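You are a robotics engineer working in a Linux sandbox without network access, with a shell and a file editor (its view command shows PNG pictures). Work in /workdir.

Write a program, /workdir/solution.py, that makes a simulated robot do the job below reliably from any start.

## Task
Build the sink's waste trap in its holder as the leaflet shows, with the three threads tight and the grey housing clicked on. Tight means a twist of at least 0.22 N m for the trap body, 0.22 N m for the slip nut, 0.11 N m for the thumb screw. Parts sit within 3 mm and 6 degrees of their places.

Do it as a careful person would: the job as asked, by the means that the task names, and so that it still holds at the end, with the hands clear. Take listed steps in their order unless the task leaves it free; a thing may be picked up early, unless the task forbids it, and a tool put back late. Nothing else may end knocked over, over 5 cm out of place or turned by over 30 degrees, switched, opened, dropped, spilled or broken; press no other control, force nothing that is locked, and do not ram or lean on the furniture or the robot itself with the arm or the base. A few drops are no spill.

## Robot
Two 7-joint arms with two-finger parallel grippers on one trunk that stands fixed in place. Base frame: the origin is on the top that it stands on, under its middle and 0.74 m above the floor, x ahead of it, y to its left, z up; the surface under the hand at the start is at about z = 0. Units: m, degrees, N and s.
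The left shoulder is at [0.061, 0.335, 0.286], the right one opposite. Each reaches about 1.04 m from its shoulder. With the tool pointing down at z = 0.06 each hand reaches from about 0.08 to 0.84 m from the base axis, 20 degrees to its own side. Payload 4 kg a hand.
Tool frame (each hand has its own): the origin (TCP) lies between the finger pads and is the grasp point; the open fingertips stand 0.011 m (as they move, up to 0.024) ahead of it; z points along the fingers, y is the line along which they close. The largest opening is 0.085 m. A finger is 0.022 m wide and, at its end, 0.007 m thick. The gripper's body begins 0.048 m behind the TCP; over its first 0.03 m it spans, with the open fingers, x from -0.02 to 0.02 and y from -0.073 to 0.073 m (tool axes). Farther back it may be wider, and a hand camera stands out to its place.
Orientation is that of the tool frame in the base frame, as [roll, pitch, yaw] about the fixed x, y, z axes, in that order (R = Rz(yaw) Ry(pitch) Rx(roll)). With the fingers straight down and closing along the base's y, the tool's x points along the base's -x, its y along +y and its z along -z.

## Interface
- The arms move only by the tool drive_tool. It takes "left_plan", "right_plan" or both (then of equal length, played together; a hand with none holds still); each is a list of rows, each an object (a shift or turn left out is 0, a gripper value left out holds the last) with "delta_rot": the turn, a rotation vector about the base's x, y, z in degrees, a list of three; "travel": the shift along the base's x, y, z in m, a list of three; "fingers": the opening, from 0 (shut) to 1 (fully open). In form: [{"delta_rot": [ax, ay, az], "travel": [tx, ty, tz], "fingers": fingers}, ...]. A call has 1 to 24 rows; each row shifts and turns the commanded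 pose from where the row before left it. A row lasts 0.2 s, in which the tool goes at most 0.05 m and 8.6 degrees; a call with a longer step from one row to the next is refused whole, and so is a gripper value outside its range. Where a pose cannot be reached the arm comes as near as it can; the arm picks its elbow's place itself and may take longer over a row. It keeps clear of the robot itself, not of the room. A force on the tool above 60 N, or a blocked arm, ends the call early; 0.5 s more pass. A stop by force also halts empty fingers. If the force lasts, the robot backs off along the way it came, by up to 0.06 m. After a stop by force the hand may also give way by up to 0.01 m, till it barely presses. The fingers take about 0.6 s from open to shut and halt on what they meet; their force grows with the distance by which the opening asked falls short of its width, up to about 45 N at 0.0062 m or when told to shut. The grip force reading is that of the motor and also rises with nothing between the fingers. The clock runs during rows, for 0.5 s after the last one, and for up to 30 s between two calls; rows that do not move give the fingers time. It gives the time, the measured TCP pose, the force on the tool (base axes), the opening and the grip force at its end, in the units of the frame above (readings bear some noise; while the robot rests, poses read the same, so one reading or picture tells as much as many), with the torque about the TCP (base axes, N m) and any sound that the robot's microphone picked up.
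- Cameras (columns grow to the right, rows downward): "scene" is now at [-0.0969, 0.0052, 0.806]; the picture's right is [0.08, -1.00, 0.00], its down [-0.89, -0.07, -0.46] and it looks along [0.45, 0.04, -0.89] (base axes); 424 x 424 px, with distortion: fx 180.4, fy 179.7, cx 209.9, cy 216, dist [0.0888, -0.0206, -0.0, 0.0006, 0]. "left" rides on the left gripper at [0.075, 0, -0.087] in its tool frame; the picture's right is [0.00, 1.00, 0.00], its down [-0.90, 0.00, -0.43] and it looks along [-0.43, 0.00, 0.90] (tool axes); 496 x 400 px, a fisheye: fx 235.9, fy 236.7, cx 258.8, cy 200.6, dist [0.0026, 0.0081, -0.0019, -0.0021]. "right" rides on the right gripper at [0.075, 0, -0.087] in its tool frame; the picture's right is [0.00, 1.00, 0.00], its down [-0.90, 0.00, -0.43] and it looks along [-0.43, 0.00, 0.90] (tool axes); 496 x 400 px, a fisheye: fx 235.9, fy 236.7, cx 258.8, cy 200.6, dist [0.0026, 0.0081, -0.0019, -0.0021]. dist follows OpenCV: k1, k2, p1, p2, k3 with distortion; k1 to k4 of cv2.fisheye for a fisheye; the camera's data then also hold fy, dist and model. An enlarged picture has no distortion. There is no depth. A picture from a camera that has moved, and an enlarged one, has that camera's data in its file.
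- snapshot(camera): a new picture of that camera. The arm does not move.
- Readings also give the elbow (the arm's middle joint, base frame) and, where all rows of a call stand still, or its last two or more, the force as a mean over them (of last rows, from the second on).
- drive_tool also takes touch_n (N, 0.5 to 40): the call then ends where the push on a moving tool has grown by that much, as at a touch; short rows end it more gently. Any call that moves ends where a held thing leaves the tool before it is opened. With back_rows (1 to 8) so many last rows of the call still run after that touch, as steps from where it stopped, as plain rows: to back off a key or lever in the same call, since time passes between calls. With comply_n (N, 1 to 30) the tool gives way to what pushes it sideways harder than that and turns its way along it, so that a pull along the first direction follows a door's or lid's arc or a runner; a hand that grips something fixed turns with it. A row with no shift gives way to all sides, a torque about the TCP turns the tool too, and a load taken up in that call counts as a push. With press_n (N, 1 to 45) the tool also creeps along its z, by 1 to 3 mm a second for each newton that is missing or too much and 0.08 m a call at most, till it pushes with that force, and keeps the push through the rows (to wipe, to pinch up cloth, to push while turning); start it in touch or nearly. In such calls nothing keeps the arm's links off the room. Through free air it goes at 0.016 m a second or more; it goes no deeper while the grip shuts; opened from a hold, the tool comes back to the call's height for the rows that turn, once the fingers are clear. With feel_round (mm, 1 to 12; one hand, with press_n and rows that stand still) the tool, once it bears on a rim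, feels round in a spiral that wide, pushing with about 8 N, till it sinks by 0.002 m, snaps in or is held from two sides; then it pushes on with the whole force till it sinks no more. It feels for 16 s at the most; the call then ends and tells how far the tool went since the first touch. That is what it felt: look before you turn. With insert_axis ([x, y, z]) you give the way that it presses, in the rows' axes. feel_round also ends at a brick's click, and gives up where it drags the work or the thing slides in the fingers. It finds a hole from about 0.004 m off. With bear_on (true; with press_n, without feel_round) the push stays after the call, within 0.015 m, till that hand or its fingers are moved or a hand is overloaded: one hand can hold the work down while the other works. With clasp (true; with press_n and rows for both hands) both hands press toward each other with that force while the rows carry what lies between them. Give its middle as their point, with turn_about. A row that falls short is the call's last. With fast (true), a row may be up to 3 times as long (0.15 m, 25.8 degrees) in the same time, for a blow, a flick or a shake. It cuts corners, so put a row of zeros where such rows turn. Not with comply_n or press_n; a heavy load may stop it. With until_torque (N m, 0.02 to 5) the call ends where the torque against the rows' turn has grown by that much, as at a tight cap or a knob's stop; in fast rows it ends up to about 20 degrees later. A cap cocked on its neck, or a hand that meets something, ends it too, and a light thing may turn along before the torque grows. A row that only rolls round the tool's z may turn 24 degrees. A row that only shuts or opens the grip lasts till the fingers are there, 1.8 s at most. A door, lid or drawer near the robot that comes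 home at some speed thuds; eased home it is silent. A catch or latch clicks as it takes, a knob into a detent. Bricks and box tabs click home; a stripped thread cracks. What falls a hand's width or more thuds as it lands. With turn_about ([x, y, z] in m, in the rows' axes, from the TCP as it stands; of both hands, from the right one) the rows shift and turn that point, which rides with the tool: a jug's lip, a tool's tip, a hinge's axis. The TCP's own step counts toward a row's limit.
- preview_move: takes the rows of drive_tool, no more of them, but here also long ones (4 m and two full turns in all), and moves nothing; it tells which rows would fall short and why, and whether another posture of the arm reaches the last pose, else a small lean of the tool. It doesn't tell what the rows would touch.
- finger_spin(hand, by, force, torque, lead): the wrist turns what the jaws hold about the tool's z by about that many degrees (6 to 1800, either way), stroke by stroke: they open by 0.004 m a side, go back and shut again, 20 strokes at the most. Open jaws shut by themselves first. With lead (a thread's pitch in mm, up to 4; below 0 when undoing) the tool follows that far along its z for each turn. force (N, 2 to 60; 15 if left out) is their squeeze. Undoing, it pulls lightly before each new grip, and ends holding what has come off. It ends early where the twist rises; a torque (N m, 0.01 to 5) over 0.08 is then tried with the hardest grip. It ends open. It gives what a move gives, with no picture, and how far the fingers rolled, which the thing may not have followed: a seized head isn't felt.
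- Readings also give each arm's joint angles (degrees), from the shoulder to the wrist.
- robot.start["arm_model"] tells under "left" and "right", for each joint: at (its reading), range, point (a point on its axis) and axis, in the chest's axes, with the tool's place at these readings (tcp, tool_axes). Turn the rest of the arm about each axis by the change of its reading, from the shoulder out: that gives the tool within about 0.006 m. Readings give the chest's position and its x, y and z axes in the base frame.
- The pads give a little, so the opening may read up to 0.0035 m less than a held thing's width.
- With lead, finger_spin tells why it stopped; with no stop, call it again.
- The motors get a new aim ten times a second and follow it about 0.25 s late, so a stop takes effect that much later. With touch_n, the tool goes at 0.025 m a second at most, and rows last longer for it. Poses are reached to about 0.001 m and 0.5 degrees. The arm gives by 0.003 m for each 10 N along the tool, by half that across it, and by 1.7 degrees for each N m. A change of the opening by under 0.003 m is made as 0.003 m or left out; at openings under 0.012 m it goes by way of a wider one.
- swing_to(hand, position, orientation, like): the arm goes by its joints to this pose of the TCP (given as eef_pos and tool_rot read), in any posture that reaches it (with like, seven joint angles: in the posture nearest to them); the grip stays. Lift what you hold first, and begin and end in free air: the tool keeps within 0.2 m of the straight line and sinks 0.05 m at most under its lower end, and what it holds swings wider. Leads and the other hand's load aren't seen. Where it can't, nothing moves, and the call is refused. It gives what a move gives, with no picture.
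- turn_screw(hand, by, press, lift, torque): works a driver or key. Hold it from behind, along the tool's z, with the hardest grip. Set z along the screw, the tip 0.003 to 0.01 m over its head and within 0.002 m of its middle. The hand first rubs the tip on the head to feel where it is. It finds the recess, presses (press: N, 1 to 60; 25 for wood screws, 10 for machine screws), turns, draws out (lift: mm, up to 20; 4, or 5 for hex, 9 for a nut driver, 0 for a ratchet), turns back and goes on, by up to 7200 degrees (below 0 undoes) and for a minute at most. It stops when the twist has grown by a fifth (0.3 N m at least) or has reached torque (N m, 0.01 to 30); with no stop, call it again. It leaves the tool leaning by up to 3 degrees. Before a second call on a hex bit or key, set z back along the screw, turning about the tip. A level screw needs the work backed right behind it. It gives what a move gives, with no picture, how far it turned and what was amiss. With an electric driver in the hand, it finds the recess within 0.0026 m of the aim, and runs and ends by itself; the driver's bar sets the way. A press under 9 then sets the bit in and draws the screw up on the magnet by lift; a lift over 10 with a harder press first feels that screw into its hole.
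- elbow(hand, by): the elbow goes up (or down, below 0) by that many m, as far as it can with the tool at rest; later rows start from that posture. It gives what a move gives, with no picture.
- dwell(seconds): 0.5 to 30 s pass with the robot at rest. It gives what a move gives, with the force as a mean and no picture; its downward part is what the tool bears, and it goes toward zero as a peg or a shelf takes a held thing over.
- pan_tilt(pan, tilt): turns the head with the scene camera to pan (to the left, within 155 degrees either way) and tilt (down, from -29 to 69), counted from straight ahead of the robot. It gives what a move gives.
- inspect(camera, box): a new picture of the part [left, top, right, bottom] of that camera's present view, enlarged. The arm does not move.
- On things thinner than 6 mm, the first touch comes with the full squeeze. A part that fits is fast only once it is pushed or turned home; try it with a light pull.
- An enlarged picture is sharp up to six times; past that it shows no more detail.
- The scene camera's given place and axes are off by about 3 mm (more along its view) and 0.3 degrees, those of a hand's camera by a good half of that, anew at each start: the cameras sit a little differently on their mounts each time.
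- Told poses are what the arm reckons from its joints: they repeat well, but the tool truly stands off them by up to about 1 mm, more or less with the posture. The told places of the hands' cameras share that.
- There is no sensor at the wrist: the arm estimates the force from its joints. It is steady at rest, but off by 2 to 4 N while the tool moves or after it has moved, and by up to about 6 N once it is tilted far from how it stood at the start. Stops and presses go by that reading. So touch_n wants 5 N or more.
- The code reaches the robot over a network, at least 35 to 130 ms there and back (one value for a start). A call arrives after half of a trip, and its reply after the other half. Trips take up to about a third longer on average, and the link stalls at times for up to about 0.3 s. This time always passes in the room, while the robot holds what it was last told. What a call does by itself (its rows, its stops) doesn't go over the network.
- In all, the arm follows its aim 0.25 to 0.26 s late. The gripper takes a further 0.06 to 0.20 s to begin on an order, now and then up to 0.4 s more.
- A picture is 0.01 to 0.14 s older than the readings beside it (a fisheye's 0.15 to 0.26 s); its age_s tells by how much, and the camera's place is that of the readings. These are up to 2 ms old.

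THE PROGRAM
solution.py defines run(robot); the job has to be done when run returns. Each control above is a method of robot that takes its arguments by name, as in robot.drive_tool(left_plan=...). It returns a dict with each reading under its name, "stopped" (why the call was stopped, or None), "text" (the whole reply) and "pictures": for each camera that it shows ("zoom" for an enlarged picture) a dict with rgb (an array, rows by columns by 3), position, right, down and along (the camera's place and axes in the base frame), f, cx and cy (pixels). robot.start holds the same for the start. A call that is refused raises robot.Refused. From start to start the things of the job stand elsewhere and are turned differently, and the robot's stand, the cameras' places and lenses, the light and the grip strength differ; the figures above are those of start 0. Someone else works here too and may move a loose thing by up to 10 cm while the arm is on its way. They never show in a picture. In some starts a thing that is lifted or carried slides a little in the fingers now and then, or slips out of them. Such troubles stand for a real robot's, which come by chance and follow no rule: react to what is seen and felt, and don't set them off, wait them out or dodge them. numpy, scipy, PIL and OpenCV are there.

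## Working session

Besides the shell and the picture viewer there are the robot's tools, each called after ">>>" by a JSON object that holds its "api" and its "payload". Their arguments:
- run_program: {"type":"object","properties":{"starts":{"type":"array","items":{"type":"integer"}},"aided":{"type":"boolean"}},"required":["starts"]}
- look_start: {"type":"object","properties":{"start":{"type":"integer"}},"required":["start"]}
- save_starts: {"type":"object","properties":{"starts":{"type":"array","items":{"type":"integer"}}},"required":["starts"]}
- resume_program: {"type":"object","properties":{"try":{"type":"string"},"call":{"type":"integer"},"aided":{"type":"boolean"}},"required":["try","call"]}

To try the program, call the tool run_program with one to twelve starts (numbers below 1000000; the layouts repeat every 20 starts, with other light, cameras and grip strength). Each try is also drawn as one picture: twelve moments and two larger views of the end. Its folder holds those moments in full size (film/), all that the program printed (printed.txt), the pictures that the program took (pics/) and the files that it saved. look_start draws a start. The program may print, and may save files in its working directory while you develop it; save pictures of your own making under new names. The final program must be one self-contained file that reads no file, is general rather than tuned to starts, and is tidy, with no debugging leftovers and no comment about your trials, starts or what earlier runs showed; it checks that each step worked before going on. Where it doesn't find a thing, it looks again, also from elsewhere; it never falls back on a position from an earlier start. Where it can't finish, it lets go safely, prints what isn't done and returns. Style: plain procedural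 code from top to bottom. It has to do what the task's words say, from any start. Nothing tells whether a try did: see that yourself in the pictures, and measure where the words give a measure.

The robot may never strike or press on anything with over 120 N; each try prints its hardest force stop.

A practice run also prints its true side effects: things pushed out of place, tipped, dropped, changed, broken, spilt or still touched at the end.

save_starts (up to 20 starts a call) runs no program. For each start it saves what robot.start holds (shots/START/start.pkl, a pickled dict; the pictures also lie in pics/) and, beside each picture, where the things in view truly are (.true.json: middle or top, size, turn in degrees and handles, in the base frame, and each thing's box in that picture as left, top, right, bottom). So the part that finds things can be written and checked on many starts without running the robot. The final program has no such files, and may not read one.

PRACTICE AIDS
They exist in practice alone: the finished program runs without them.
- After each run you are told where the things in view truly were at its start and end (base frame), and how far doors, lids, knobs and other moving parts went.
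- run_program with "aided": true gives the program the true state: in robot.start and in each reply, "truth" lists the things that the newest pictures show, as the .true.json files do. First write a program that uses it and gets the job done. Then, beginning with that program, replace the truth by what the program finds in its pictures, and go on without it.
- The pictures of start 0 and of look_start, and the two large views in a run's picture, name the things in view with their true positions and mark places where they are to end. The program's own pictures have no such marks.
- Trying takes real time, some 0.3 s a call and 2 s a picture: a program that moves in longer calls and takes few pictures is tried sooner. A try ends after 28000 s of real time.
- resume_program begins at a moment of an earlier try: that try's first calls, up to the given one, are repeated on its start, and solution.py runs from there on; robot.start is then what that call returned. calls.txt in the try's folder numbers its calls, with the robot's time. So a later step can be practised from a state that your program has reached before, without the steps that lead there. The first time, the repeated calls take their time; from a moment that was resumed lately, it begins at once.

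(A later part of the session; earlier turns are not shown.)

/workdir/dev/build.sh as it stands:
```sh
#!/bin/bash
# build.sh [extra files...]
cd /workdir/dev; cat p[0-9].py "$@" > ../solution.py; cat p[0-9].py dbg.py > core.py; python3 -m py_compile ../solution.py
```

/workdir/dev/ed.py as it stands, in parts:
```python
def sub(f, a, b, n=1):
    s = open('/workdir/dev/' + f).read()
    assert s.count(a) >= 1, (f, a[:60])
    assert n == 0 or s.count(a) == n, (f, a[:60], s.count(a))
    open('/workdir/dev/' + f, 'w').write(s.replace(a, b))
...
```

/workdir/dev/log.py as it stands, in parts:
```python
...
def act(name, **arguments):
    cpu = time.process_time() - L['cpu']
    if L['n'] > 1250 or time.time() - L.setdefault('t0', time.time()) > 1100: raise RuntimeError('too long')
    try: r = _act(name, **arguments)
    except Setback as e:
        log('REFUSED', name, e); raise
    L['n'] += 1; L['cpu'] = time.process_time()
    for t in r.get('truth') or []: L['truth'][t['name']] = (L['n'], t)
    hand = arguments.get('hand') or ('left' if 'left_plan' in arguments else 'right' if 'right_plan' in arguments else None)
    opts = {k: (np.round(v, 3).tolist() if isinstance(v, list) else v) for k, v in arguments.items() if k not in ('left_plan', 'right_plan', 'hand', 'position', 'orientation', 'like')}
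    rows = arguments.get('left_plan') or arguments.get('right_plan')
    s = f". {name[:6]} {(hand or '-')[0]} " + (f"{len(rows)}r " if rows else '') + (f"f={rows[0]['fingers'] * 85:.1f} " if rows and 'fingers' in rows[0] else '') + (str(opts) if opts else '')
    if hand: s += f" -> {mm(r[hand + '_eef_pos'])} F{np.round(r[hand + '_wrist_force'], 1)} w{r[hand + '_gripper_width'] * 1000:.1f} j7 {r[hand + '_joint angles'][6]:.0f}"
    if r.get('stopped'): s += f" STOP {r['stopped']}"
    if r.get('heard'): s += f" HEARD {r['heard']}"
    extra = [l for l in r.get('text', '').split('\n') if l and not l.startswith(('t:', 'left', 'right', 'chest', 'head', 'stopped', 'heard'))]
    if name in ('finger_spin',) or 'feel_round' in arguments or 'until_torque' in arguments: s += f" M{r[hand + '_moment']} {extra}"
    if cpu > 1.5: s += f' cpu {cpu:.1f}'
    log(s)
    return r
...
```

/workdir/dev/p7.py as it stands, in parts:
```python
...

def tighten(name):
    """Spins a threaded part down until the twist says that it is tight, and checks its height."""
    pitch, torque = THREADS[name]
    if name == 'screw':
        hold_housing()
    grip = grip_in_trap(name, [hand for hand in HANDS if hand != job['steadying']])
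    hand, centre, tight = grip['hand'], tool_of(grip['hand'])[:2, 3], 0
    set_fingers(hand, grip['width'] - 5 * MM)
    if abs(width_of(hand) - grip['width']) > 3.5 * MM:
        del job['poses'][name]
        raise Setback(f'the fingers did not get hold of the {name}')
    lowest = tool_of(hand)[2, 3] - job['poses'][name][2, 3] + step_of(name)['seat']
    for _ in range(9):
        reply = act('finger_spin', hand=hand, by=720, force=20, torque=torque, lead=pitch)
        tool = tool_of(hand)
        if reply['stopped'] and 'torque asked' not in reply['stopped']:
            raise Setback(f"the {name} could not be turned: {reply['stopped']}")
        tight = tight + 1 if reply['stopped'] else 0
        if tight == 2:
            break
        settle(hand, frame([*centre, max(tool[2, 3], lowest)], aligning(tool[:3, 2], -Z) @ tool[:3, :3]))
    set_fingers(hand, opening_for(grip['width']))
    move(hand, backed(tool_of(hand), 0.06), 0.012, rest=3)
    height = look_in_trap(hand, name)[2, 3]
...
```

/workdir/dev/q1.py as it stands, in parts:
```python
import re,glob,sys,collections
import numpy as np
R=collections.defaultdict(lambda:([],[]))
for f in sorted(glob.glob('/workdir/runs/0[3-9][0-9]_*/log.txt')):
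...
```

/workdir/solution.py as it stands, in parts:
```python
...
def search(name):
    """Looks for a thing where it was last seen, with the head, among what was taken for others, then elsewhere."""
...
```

```bash
cd /workdir/dev; cat p6.py
```

```text
# ---------------------------------------------------------------- looking closely

# The share of a thing's edges that a close-up must show for it to count as seen.
LEAST_FIT = {'holder': 0.6, 'block': 0.4, 'cup': 0.5, 'seal': 0.62, 'tube': 0.52, 'body': 0.42, 'pipe': 0.56,
             'washer': 0.65, 'nut': 0.5, 'housing': 0.6, 'gasket': 0.62, 'strainer': 0.62, 'screw': 0.48}
CLOSE_HEIGHTS = (0.24, 0.3, 0.38, 0.45)


def good_fit(name, quality):
    return quality > LEAST_FIT[name] - 0.015 * job['setbacks']


def close_up(hand, *things, margin=8 * MM):
    """An enlarged picture of these (name, pose) things from a hand camera."""
    balls = np.vstack([part_balls(name, pose) for name, pose in things])
    view = enlarge(hand, (balls[:, None, :3] + around(0, 5 * MM + margin)).reshape(-1, 3))
    view['tones'] = tones(cv2.GaussianBlur(view['rgb'], (0, 0), 1.0)) - job['lens'][hand]['table']
    view['boxes'] = finger_boxes(hand)
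    return view


def close_up_from_aside(hand, *things, margin):
    """The same picture from a hand's width to one side, if there is room; the hand then comes back."""
    here = tool_of(hand)
    for side in (0.06, -0.06):
        aside = shifted(here, side * here[:3, 1] + 0.01 * Z)
        room, _ = posture(hand, [here, aside], tool_balls(hand), obstacles(), joints_of(hand))
        if room > 8 * MM and not move(hand, aside, 0.015, rest=3):
            view = close_up(hand, *things, margin=margin)
            move(hand, here, 0.015, rest=3)
            return [view]
    return []


def neighbours(name, pose):
    """The other things that may hide some of a part."""
    held = [(grip['name'], tool_of(hand) @ grip['held']) for hand, grip in job['load'].items()]
    return [(n, p) for n, p in [*job['poses'].items(), *held]
            if n not in (name, 'holder') and norm((middle_of(n, p) - middle_of(name, pose))[:2]) < 0.09]


def best_fit(views, name, starts, shifts, freedoms, others=(), possible=lambda pose: True):
    """Searches from these poses over these shifts and refines; gives the share that matched and the pose."""
    def refined(start, slack):
        quality, pose = refine(views, name, start, freedoms(name, start), others, slack)
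        return quality if possible(pose) and has_colour(views[0], name, pose, others) else 0.0, pose

    rough = sorted((best_shift(views, name, start, shifts, others) for start in starts), key=first)
    best = max((refined(pose, slack) for _, pose in rough[-4 - len(starts) // 5:] for slack in (1.5, 0.6)), key=first)
    for change in np.vstack([step * np.array(freedoms(name, best[1])) for step in (2, -2)]):
        best = max(best, refined(nudged(best[1], change, middle_of(name, best[1])), 0.8), key=first)
    return best


def all_freedoms(name, pose):
    return slides(X, Y, Z) + tilts(*pose[:3, :2 + (name in YAWS)].T)


def buried(name, pose, others):
    """Whether a part in this pose would lie in the table or in other things."""
    corners = SOLIDS[name][0]['corners']
    profile = np.vstack([line_points(a, b, 3 * MM)[0] for a, b in zip(corners, np.roll(corners, -1, 0))])
    points = apply(pose, np.vstack([ring_points(radius, height, 16)[0] for radius, height in profile]))
    inside = within_things(points, [*others, ('holder', job['poses']['holder'])]).mean()
    return points[:, 2].min() < -2.5 * MM or inside > (0.2 if name in RINGS else 0.07)


def in_plain_sight(view, name, pose, others):
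    return len(visible_edges(view, name, pose, others)[0]) > 0.5 * len(visible_edges(view, name, pose)[0])


def has_colour(view, name, pose, others=()):
    """Whether a ring shows its colour at this pose; the other parts shine too much for such a test."""
    if name not in RINGS:
        return True
    points = apply(pose, skin_points(view, name, pose))
    points = points[unhidden(points, view['pose'][:3, 3], others, view['boxes'])]
    return len(points) > 3 and sample(likeness(view, COLOURS[name]), project(view, points)).mean() > 0.08


def contrast(view, name, pose):
    """How much more a part shows its colour within its outline than around it."""
    mask, here = likeness(view, COLOURS[name]), np.zeros((1, 3))
    return colour_match(view, name, pose, here)[0] - share_around(view, mask, name, pose, here)[0]


def marks_match(view, name, pose):
    """How plainly the view shows the marks of a lying tube's upper end."""
    points, ways = map(np.vstack, zip(*[line_points(a, b, MM) for a, b in END_MARKS[name]]))
    products = gradients(view, 0.3 * pixels_per_mm(view, pose[:3, 3]))
    strength = np.array([edge_strength(products, *edge_normals(view, pose, points + slip * MM * Z, ways))
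                         for slip in np.arange(-2, 2.1, 0.5)])
    return (strength / (strength + 5)).mean(1).max()


def right_way_round(view, name, pose):
    if name not in END_MARKS or attitude_of(pose) != 90:
        return pose
    twin = nudged(pose, np.r_[0, 0, 0, 180 * Z], middle_of(name, pose))
    return max(pose, twin, key=lambda option: marks_match(view, name, option))


def accept(view, name, quality, pose, expected):
    """Takes a fit as the thing's place if it is good enough; if not, the place where it was expected is in doubt."""
    if name == 'screw' and contrast(view, name, pose) > 0.42:
        # The screw mirrors the table, so its edges may be faint.
        quality += 0.15
    elif name in ('nut', 'housing') and attitude_of(pose) == 90:
        # From the side these show few of their rims.
        quality += 0.3 * (contrast(view, name, pose) - 0.3)
    if not good_fit(name, quality):
        job['doubts'].append((name, expected))
        raise Setback(f'the {name} is not where it was seen')
    job['poses'][name] = pose
    job['unproven'].discard(name)
    return pose


def possible_rest(views, name, others):
    """A test of whether a loose part can lie in a given pose and be seen there."""
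    return lambda pose: not buried(name, pose, others) and any(in_plain_sight(v, name, pose, others) for v in views)


def look_at(hand, name):
    """Measures a loose thing from near by; if it is not where it was, its place is forgotten."""
    pose = job['poses'].pop(name)
    middle = job['last_seen'][name] = middle_of(name, pose)
    spins = (-20, -10, 0, 10, 20) if name in YAWS or attitude_of(pose) == 90 else (0,)
    if name == 'nut' and attitude_of(pose) == 90:
        # From straight above, its two ends may have been mixed up.
        spins += (170, 180, 190)
    starts = [nudged(pose, np.r_[0, 0, 0, spin * Z], middle) for spin in spins]
    view, others = close_up(hand, (name, pose), margin=0.016), neighbours(name, pose)
    fit = best_fit([view], name, starts, lattice(X, Y, 0.014, 1.4 * MM), resting_freedoms, others)
    if name in job['handled'] and not good_fit(name, fit[0]):
        # What has been dropped may lean otherwise than it seemed to.
        shifts, possible = lattice(X, Y, 8 * MM, 1.4 * MM), possible_rest([view], name, others)
        quality, free = best_fit([view], name, starts, shifts, all_freedoms, others, possible)
        fit = quality - 0.04, free
    return accept(view, name, *fit, middle)


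def fallen_fit(views, name, spot, floors, others):
    """The pose of a part that rests on one of these floors near a spot, or leans on something there."""
    def fit(starts, shifts, freedoms=all_freedoms):
        return best_fit(views, name, starts, shifts, freedoms, others, possible_rest(views, name, others))

    resting = [shifted(attitude, [*spot[:2], floor]) for attitude in attitudes(name) for floor in floors]
    best = fit(resting, lattice(X, Y, 0.026, 1.4 * MM))
    for _ in range(3):
        if name in job['handled'] and best[0] < LEAST_FIT[name] + 0.15:
            changes = job['chance'].normal([0, 0, 3 * MM, 0, 0, 0], [0, 0, 6 * MM, 9, 9, 9], (30, 6))
            starts = [nudged(best[1], change, middle_of(name, best[1])) for change in changes]
            best = max(best, fit(starts, lattice(X, Y, 8 * MM, MM)), key=first)
    return best


def study(name, pose, floors=(0,)):
    """Looks from two sides at what may be a thing in about this pose, to tell whether it is that and how it lies."""
    middle, views = middle_of(name, pose), []
    with suppress(Setback):
        for back in (0, 0.08):
            hand = look_from_above(middle, np.array(CLOSE_HEIGHTS) + floors[0], back)
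            views += [close_up(hand, (name, pose), margin=0.028)] if hand else []
    if views:
        job['poses'].pop(name, None)
        quality, pose = fallen_fit(views, name, middle, floors, neighbours(name, pose))
        with suppress(Setback):
            accept(views[0], name, quality, right_way_round(views[0], name, pose), middle)


def follow_up(name, view):
    """Studies what a top view shows of a missing thing: the find in it, or else its best faint likenesses."""
    if name == 'holder':
        return
    if name in job['poses']:
        study(name, job['poses'][name])
    if view and name in missing():
        for score, _, pose in sorted(sightings(view, name, anywhere=True), key=first, reverse=True)[:2]:
            if score > 0.3 and name in missing():
                study(name, pose)


def search(name):
    """Looks for a thing where it was last seen, with the head, among what was taken for others, then elsewhere."""
    if name in job['last_seen']:
        follow_up(name, look_down(job['last_seen'][name]))
    if name in missing():
        follow_up(name, survey())
    if name not in RINGS:
        study_trap(name)
    for spot in LOOKOUTS[:2]:
        if name in missing():
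            follow_up(name, look_down(spot))
    for suspect in sorted(job['unproven'] - {'holder', *RINGS}):
        if name in missing() and name not in RINGS and suspect in job['poses']:
            place = middle_of(suspect, job['poses'][suspect])
            study(suspect, job['poses'][suspect])
            if suspect in missing():
                follow_up(name, look_down(place))
    for spot in LOOKOUTS[2:]:
        if name in missing():
            follow_up(name, look_down(spot))


def left_at_trap(name):
    return name in STEPS and name in job['last_seen'] and near_axis(job['last_seen'][name], 0.06)


def study_trap(name):
    """Looks whether a part that was lost at the trap lies on it askew."""
    if name in missing() and left_at_trap(name):
        meets = step_of(name)['meets']
        study(name, on_axis(meets), meets - np.array([0, 0.01, 0.02]))


def look_where_left(name):
    """Looks whether a lost part is on the trap or in the block, if it was last seen there."""
    place = job['last_seen'][name]
    if left_at_trap(name):
        with suppress(Setback):
            look_in_trap(stand_over_trap(name), name)
        if name in RINGS:
            study_trap(name)
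    elif name == 'screw' and 'block' in job['poses'] and norm((place - job['poses']['block'][:3, 3])[:2]) < 0.04:
        hand = look_from_above(place, CLOSE_HEIGHTS)
        if hand:
            job['poses'][name] = frame(job['poses']['block'][:3, 3] + SCREW_IN_BLOCK * Z)
            look_at(hand, name)


def locate(name):
    if name not in missing():
        return
    if name in job['last_seen']:
        with suppress(Setback):
            look_where_left(name)
    if name in missing():
        search(name)
    if name in missing():
        job['doubts'].clear()
        job['handled'].add(name)
        raise Setback(f'the {name} is nowhere to be seen')
    job['clutter'] = clutter_in(job['overview'])


def fit_held(view, grip):
    """Measures how a part sits in the fingers, where it may have slid or turned."""
    name, tool = grip['name'], tool_of(grip['hand'])
    pose, (x, y, z) = tool @ grip['held'], tool[:3, :3].T
    freedoms = all_freedoms(name, pose)
    shifts, turns = lattice(x, z, 0.014, 1.2 * MM), [tip * y for tip in (0, -7, 7, -15, 15, -25, 25)]
    if name in RINGS:
        shifts = lattice(x, y, 3 * MM, 0.75 * MM)
        turns = [droop * x + tip * y for droop in range(-32, 33, 8) for tip in (-10, 0, 10)]
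    elif name == 'screw' and angle_between(pose[:3, 3] - view['pose'][:3, 3], -pose[:3, 2]) < 20:
        # Seen end-on, the small head tells neither its tilt nor its distance.
        freedoms, shifts, turns = slides(X, Y), lattice(X, Y, 8 * MM, 1.2 * MM), turns[:1]
    pads = apply(tool, (tip_reach(grip['width']) - (2 if name in RINGS else 8) * MM) * Z)
    starts = [nudged(pose, np.r_[0, 0, 0, twist], pads) for twist in turns]
    near = max((refine([view], name, pose, freedoms, (), slack) for slack in (1.5, 0.6)), key=first)
    far = best_fit([view], name, starts, shifts, lambda *_: freedoms)
    quality, pose = far if far[0] > near[0] + 0.03 else near
    if not good_fit(name, quality + 0.04):
        raise Setback(f'the {name} cannot be made out in the fingers')
    grip['held'] = inverse(tool) @ pose
    return pose


def solve_mount(seen):
    """The camera's offset on its mount and the holder's place that agree best with these views of it."""
    rows, values = [np.eye(8)[:6] / np.array([2.5 * MM] * 3 + [0.005] * 3)[:, None]], [np.zeros(6)]
    for told, point in seen:
        axes, ray = told[:3, :3], unit(told[:3, :3] @ point)
        weight = (np.eye(3) - 0.75 * np.outer(ray, ray)) / (0.2 * MM)
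        rows.append(weight @ np.c_[axes, axes @ np.cross(np.eye(3), point).T, -X, -Y])
        values.append(weight @ (height_of('holder') * Z - apply(told, point)))
    best = np.linalg.lstsq(np.vstack(rows), np.concatenate(values), rcond=None)[0]
    return frame(best[:3], turn(np.degrees(best[3:6]))), best[6:]


def calibrate(hand):
    """Finds how a hand's camera really sits, by looking at the holder from several sides."""
    holder, seen = job['poses']['holder'], []
    for yaw, height in ((-120, 0.17), (-120, 0.08), (0, 0.08), (0, 0.17), (120, 0.17), (120, 0.08)):
        tools = [frame(holder[:3, 3] + (height + lift) * Z, downward(yaw + spin))
                 for lift in (0, 0.04) for spin in (0, 30, -30)]
        if visit([hand], tools):
            view = close_up(hand, ('holder', frame(holder[:3, 3])), margin=0)
            starts = [holder @ frame(axes=about_z(spin)) for spin in (-6, 0, 6)]
            quality, pose = best_fit([view], 'holder', starts, lattice(X, Y, 0.014, 1.4 * MM),
                                     lambda *_: slides(X, Y, Z) + tilts(Z), neighbours('holder', holder))
            if good_fit('holder', quality):
                seen.append((view['told'], apply(inverse(view['pose']) @ pose, height_of('holder') * Z)))
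                holder = frame(pose[:3, 3] * [1, 1, 0], pose[:3, :3])
    if len(seen) < 3:
        raise Setback('the holder cannot be made out from near by')
    job['mount'][hand], place = solve_mount(seen)
    return frame([*place, 0], holder[:3, :3])


def get_bearings():
    """Finds everything, then measures the holder with both hands and corrects the head's view by it."""
    locate('holder')
    for spot in LOOKOUTS[:2]:
        if missing():
            look_down(spot)
    holders = [calibrate(hand) for hand in HANDS]
    shift = np.mean(holders, 0)[:3, 3] - job['poses']['holder'][:3, 3]
    eye = job['overview']['pose']
    for name, pose in job['poses'].items():
        if judged(job['overview'], name, pose)[0] > 0.56:
            job['poses'][name] = shifted(pose, shift)
    job['poses']['holder'] = frame(np.mean(holders, 0)[:3, 3], about_z(wrap(heading(holders[0][:3, 0]), 60)))
    job['mount']['scene'] = frame(shift @ job['head_axes'])
    job['overview'].update(pose=shifted(eye, shift), table=job['overview']['table'] + shift)
    job['clutter'] = job['bystanders'] = clutter_in(job['overview'])


# ---------------------------------------------------------------- taking and putting down

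def creep(hand, pose, touch=8, step=5 * MM):
    """Goes slowly to a pose; gives how far short of it a touch stopped the hand."""
    stopped = move(hand, pose, step, touch_n=touch)
    if hand in job['load'] and not holding(hand):
        raise Setback(f"the {job['load'][hand]['name']} has slipped out")
    return norm(pose[:3, 3] - tool_of(hand)[:3, 3]) if stopped else 0.0


def holding(hand):
    width = job['load'][hand]['width']
    return max(width - 5 * MM, 1.5 * MM) < width_of(hand) < width + 6 * MM


def reach_in(hand, tool):
    """Brings open fingers down around a part."""
    if creep(hand, backed(tool, 5 * MM), touch=10):
        raise Setback('something is in the way of the fingers')
    settle(hand, backed(tool, 4 * MM), 0.5 * MM)
    if creep(hand, tool, touch=7, step=2 * MM) > 2.5 * MM:
        raise Setback('something is under the fingertips')


def squeeze(grip):
    set_fingers(grip['hand'], max(grip['width'] - 0.01, 0))


def prepare_fingers(hand, width):
    """Sets the empty fingers, after rising clear of whatever lies between or beside them."""
    if gap_to_posts(placed(tool_of(hand), gripper_balls(width)), obstacles()) < 5 * MM:
        creep(hand, backed(tool_of(hand), 0.06), touch=15)
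    set_fingers(hand, width)


def approach(grip):
    """Takes the open hand to a part, measures the part, and gives the tool's pose for the grip."""
    hand, name = grip['hand'], grip['name']
    planned = job['poses'][name] @ inverse(grip['held'])
    prepare_fingers(hand, opening_for(grip['width']))
    travel(hand, grip['joints'], backed(planned))
    pose = look_in_trap(hand, name) if in_trap(name) and job['poses'][name][2, 2] > 0.99 else look_at(hand, name)
    if angle_between(pose[:3, 2], (planned @ grip['held'])[:3, 2]) > 45:
        raise Setback(f'the {name} lies otherwise than it seemed to')
    if attitude_of(pose) == 90:
        return pose @ inverse(grip['held'])
    options = [tool for tool, _ in grips_on(name, pose, heading(-planned[2, [2, 0]]))]
    return min(options, key=lambda tool: norm(tool[:3, :3] - planned[:3, :3]))


def pick_up(grip):
    hand, name = grip['hand'], grip['name']
    tool = approach(grip)
    job['handled'].add(name)
    reach_in(hand, tool)
    squeeze(grip)
    tool, pose = tool_of(hand), job['poses'].pop(name)
    if name in RINGS and attitude_of(pose) == 0:
        # The pinch levels the ring and draws it up against the outer finger.
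        middle = apply(tool, tip_reach(grip['width']) * Z + (width_of(hand) / 2 - radius_of(name) - 0.3 * MM) * Y)
        pose = frame([*middle[:2], max(wall_point(name, pose, tool[:3, :3])[2], middle[2] - 2 * MM)])
    job['load'][hand] = dict(grip, held=inverse(tool) @ pose)
    if not holding(hand):
        raise Setback(f'the fingers did not get hold of the {name}')
    lift_clear(hand)
    if not holding(hand):
        raise Setback(f'the {name} has slipped out')


def lift_clear(hand):
    """Lifts a held part out of whatever it may be in, and goes on along the way that the hand came."""
    grip = job['load'][hand]
    balls = part_balls(grip['name'], tool_of(hand) @ grip['held'])
    posts = obstacles()[len(fixed_posts()):]
    below = np.hypot(*(posts[:, :2] - balls[:, :2].mean(0)).T) < posts[:, 2] + 0.005
    rise = max(posts[below, 4].max(initial=0) + 6 * MM - (balls[:, 2] - balls[:, 3]).min(), 0)
    away = backed(tool_of(hand), max(0.02, 0.06 - rise))
    if move(hand, shifted(tool_of(hand), rise * Z), 0.008) or move(hand, shifted(away, rise * Z), 0.012, rest=2):
        raise Setback(f"the {grip['name']} could not be lifted")


def let_go(hand, rise=APPROACH):
    """Opens the fingers and backs off; the part is taken to stay where it was held."""
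    grip = job['load'].pop(hand)
    pose = job['poses'][grip['name']] = tool_of(hand) @ grip['held']
    job['last_seen'][grip['name']] = pose[:3, 3]
    set_fingers(hand, opening_for(grip['width']))
    move(hand, backed(tool_of(hand), rise), 0.012, rest=3)


def stood_upright(pose, place):
    return frame(place, aligning(pose[:3, 2], Z) @ pose[:3, :3])


def laid_down(name, pose, axis, middle):
    return on_table(name, aligning(pose[:3, 2], axis) @ pose[:3, :3], middle * [1, 1, 0])


def into_block(name, target):
    return name == 'screw' and attitude_of(target) == 0


def seat_in_block(hand):
    """Where the screw goes in the block; as the camera may look from low down, the block's height is fitted too."""
    pose = look_at(hand, 'block')
    seen = refine([close_up(hand, ('block', pose))], 'block from aside', pose, slides(X, Y, Z) + tilts(Z))[1]
    return (seen if norm((seen - pose)[:3, 3]) < 5 * MM else pose)[:3, 3] * [1, 1, 0] + SCREW_IN_BLOCK * Z


def hover(grip):
    """Takes a held part to over a place for it, anew if it has turned in the fingers; gives its pose there."""
    hand, name = grip['hand'], grip['name']
    for _ in range(3):
        near, planned = tool_of(hand)[:3, 3] * [1, 1, 0], grip['held']
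        plans = (plan_put_down(grip, near, attitude) for attitude in (None, 90))
        room, target, joints = next((plan for plan in plans if plan[0] > 1.5 * MM), (0, None, None))
        if not room:
            raise Setback(f'there is no room to put the {name} down')
        travel(hand, joints, shifted(target, (0.05 if into_block(name, target) else 0.04) * Z) @ inverse(planned))
        pose = fit_held(close_up(hand, (name, tool_of(hand) @ planned), margin=0.014), grip)
        if angle_between(planned[:3, 2], grip['held'][:3, 2]) < 6:
            break
    if attitude_of(target):
        return laid_down(name, pose, target[:3, 2], middle_of(name, target))
    return stood_upright(pose, seat_in_block(hand) if name == 'screw' else target[:3, 3])


def feel_for_hole(hand):
    drive(hand, [{}] * 3, press_n=8, feel_round=4, insert_axis=[0, 0, -1])


def touch_down(grip, target):
    """Lowers a held part until it bears on its place."""
    hand, tool, in_block = grip['hand'], target @ inverse(grip['held']), into_block(grip['name'], target)
    settle(hand, shifted(tool, (0.02 if in_block else 0.012) * Z), step=0.008)
    short = creep(hand, shifted(tool, -3 * MM * Z), touch=6, step=2 * MM)
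    if in_block and short > 8 * MM:
        feel_for_hole(hand)
        short = creep(hand, shifted(tool_of(hand), (tool[2, 3] - tool_of(hand)[2, 3] - 3 * MM) * Z), 6, 2 * MM)
    if short > (13 if attitude_of(target) else 8) * MM:
        raise Setback(f"something is in the way under the {grip['name']}")


def put_down(hand):
    """Puts a held part on a free spot of the table, or the screw in its block."""
    grip = job['load'][hand]
    name = grip['name']
    if name == 'screw':
        locate('block')
    target = hover(grip)
    touch_down(grip, target)
    let_go(hand)
    pose = job['poses'][name]
    if attitude_of(target) == 0:
        job['poses'][name] = stood_upright(pose, [*pose[:2, 3], target[2, 3]])
    else:
        axis = -Z if attitude_of(target) == 180 else pose[:3, 2] * [1, 1, 0]
        job['poses'][name] = laid_down(name, pose, axis, middle_of(name, pose))
    if attitude_of(target) == 90:
        study(name, job['poses'][name])
    else:
        look_at(hand, name)


def regrip(name):
    """Takes a part and puts it down in a better way; if it is boxed in, a neighbour is moved instead."""
    place = job['poses'][name][:3, 3]
    loose = {name, *(n for n in ORDER if n in job['poses'] and n not in RINGS and not in_trap(n))}
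    for distance, candidate in sorted((norm(job['poses'][n][:3, 3] - place), n) for n in loose):
        grip = plan_regrip(candidate, obstacles(candidate)) if distance < 0.15 else None
        if grip:
            pick_up(grip)
            return put_down(grip['hand'])
    study(name, job['poses'][name])
    trim_clutter(place)
    raise Setback(f'no hand can get at the {name}')


def fetch(name):
    """Gets a part into a hand, upright and held from above; gives the grip."""
    for _ in range(5):
        for hand, grip in list(job['load'].items()):
            if grip['name'] == name and lean_of(grip['held']) < 28:
                return grip
            put_down(hand)
        locate(name)
        grips = direct_grips(name, job['poses'][name], obstacles(name, *(job['built'] if in_trap(name) else ())))
        if grips:
            pick_up(grips[0])
        else:
            regrip(name)
    raise Setback(f'the {name} could not be taken from above')


def withdraw():
    """After a setback, takes the hands out of the work; a part that is still held stays in its hand."""
    for hand in sorted(HANDS, key=lambda h: h == job['steadying']):
        tool = tool_of(hand)
        try:
            if hand in job['load'] and not holding(hand):
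                grip = job['load'].pop(hand)
                job['last_seen'][grip['name']] = (tool @ grip['held'])[:3, 3]
                set_fingers(hand, opening_for(grip['width']))
            if hand in job['load']:
                if gap_to_posts(placed(tool, tool_balls(hand)), obstacles()) < 0.01 or tool[2, 3] < 0.1:
                    lift_clear(hand)
            elif hand == job['steadying']:
                release_housing()
            elif tool[2, 3] < 0.3:
                set_fingers(hand, min(width_of(hand) + 0.008 * (job['now'][hand + '_gripper_force'] > 5), 0.085))
                creep(hand, backed(tool, 0.06), touch=15)
        except Setback as trouble:
            print(f'While backing off: {trouble}.')
```

```bash
cd /workdir/dev; head -30 p1.py; cat ed.py
```

```text
"""Builds the waste trap in its holder, in the order of the leaflet.

Every part is a solid of revolution whose edges are fitted to the pictures: first in the
head camera, then from straight above in a hand camera, and again while it is held.
Lengths are in m and angles in degrees; the parts' profiles are in mm.
"""
import warnings
from contextlib import suppress

import cv2
import numpy as np
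from scipy import ndimage
from scipy.spatial.transform import Rotation

HANDS = ('left', 'right')
SIDE = {'left': 1, 'right': -1}
X, Y, Z = np.eye(3)
MM = 0.001

job = {}
warnings.filterwarnings('ignore', message='Gimbal lock')


class Setback(Exception):
    """A move or a step did not come off."""


# ---------------------------------------------------------------- poses

def first(option):
def sub(f, a, b, n=1):
    s = open('/workdir/dev/' + f).read()
    assert s.count(a) >= 1, (f, a[:60])
    assert n == 0 or s.count(a) == n, (f, a[:60], s.count(a))
    open('/workdir/dev/' + f, 'w').write(s.replace(a, b))
def cut(f, start, end, new):
    s = open('/workdir/dev/' + f).read()
    assert s.count(start) == 1, (f, start, s.count(start))
    i = s.index(start); k = s.index(end, i + len(start)) if end else len(s)
    open('/workdir/dev/' + f, 'w').write(s[:i] + new + s[k:])
```

```bash
cd /workdir/dev; cp p7.py bak/p7_c13.py; python3 - <<'E'
from ed import *
sub('p1.py', 'import warnings\n', 'import re\nimport warnings\n')
sub('p7.py', '''def tighten(name):
''', '''def twist_at_stop(reason, asked):
    """The twist at which a spin has stopped; nought if it has stopped for another reason."""
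    told = re.search(r'at about ([\\d.]+) N m', reason)
    return float(told[1]) if told else asked * ('torque asked' in reason)


def tighten(name):
''')
sub('p7.py', '''        if reply['stopped'] and 'torque asked' not in reply['stopped']:''', '''        if reply['stopped'] and twist_at_stop(reply['stopped'], torque) < 0.75 * torque:''')
sub('log.py', "> 1100: raise", "> 3000: raise")
E
./build.sh; awk 'length>120' ../solution.py | wc -l; wc -l ../solution.py; grep -n "open(\|pickle\|truth" ../solution.py
```

```text
0
2515 ../solution.py
```

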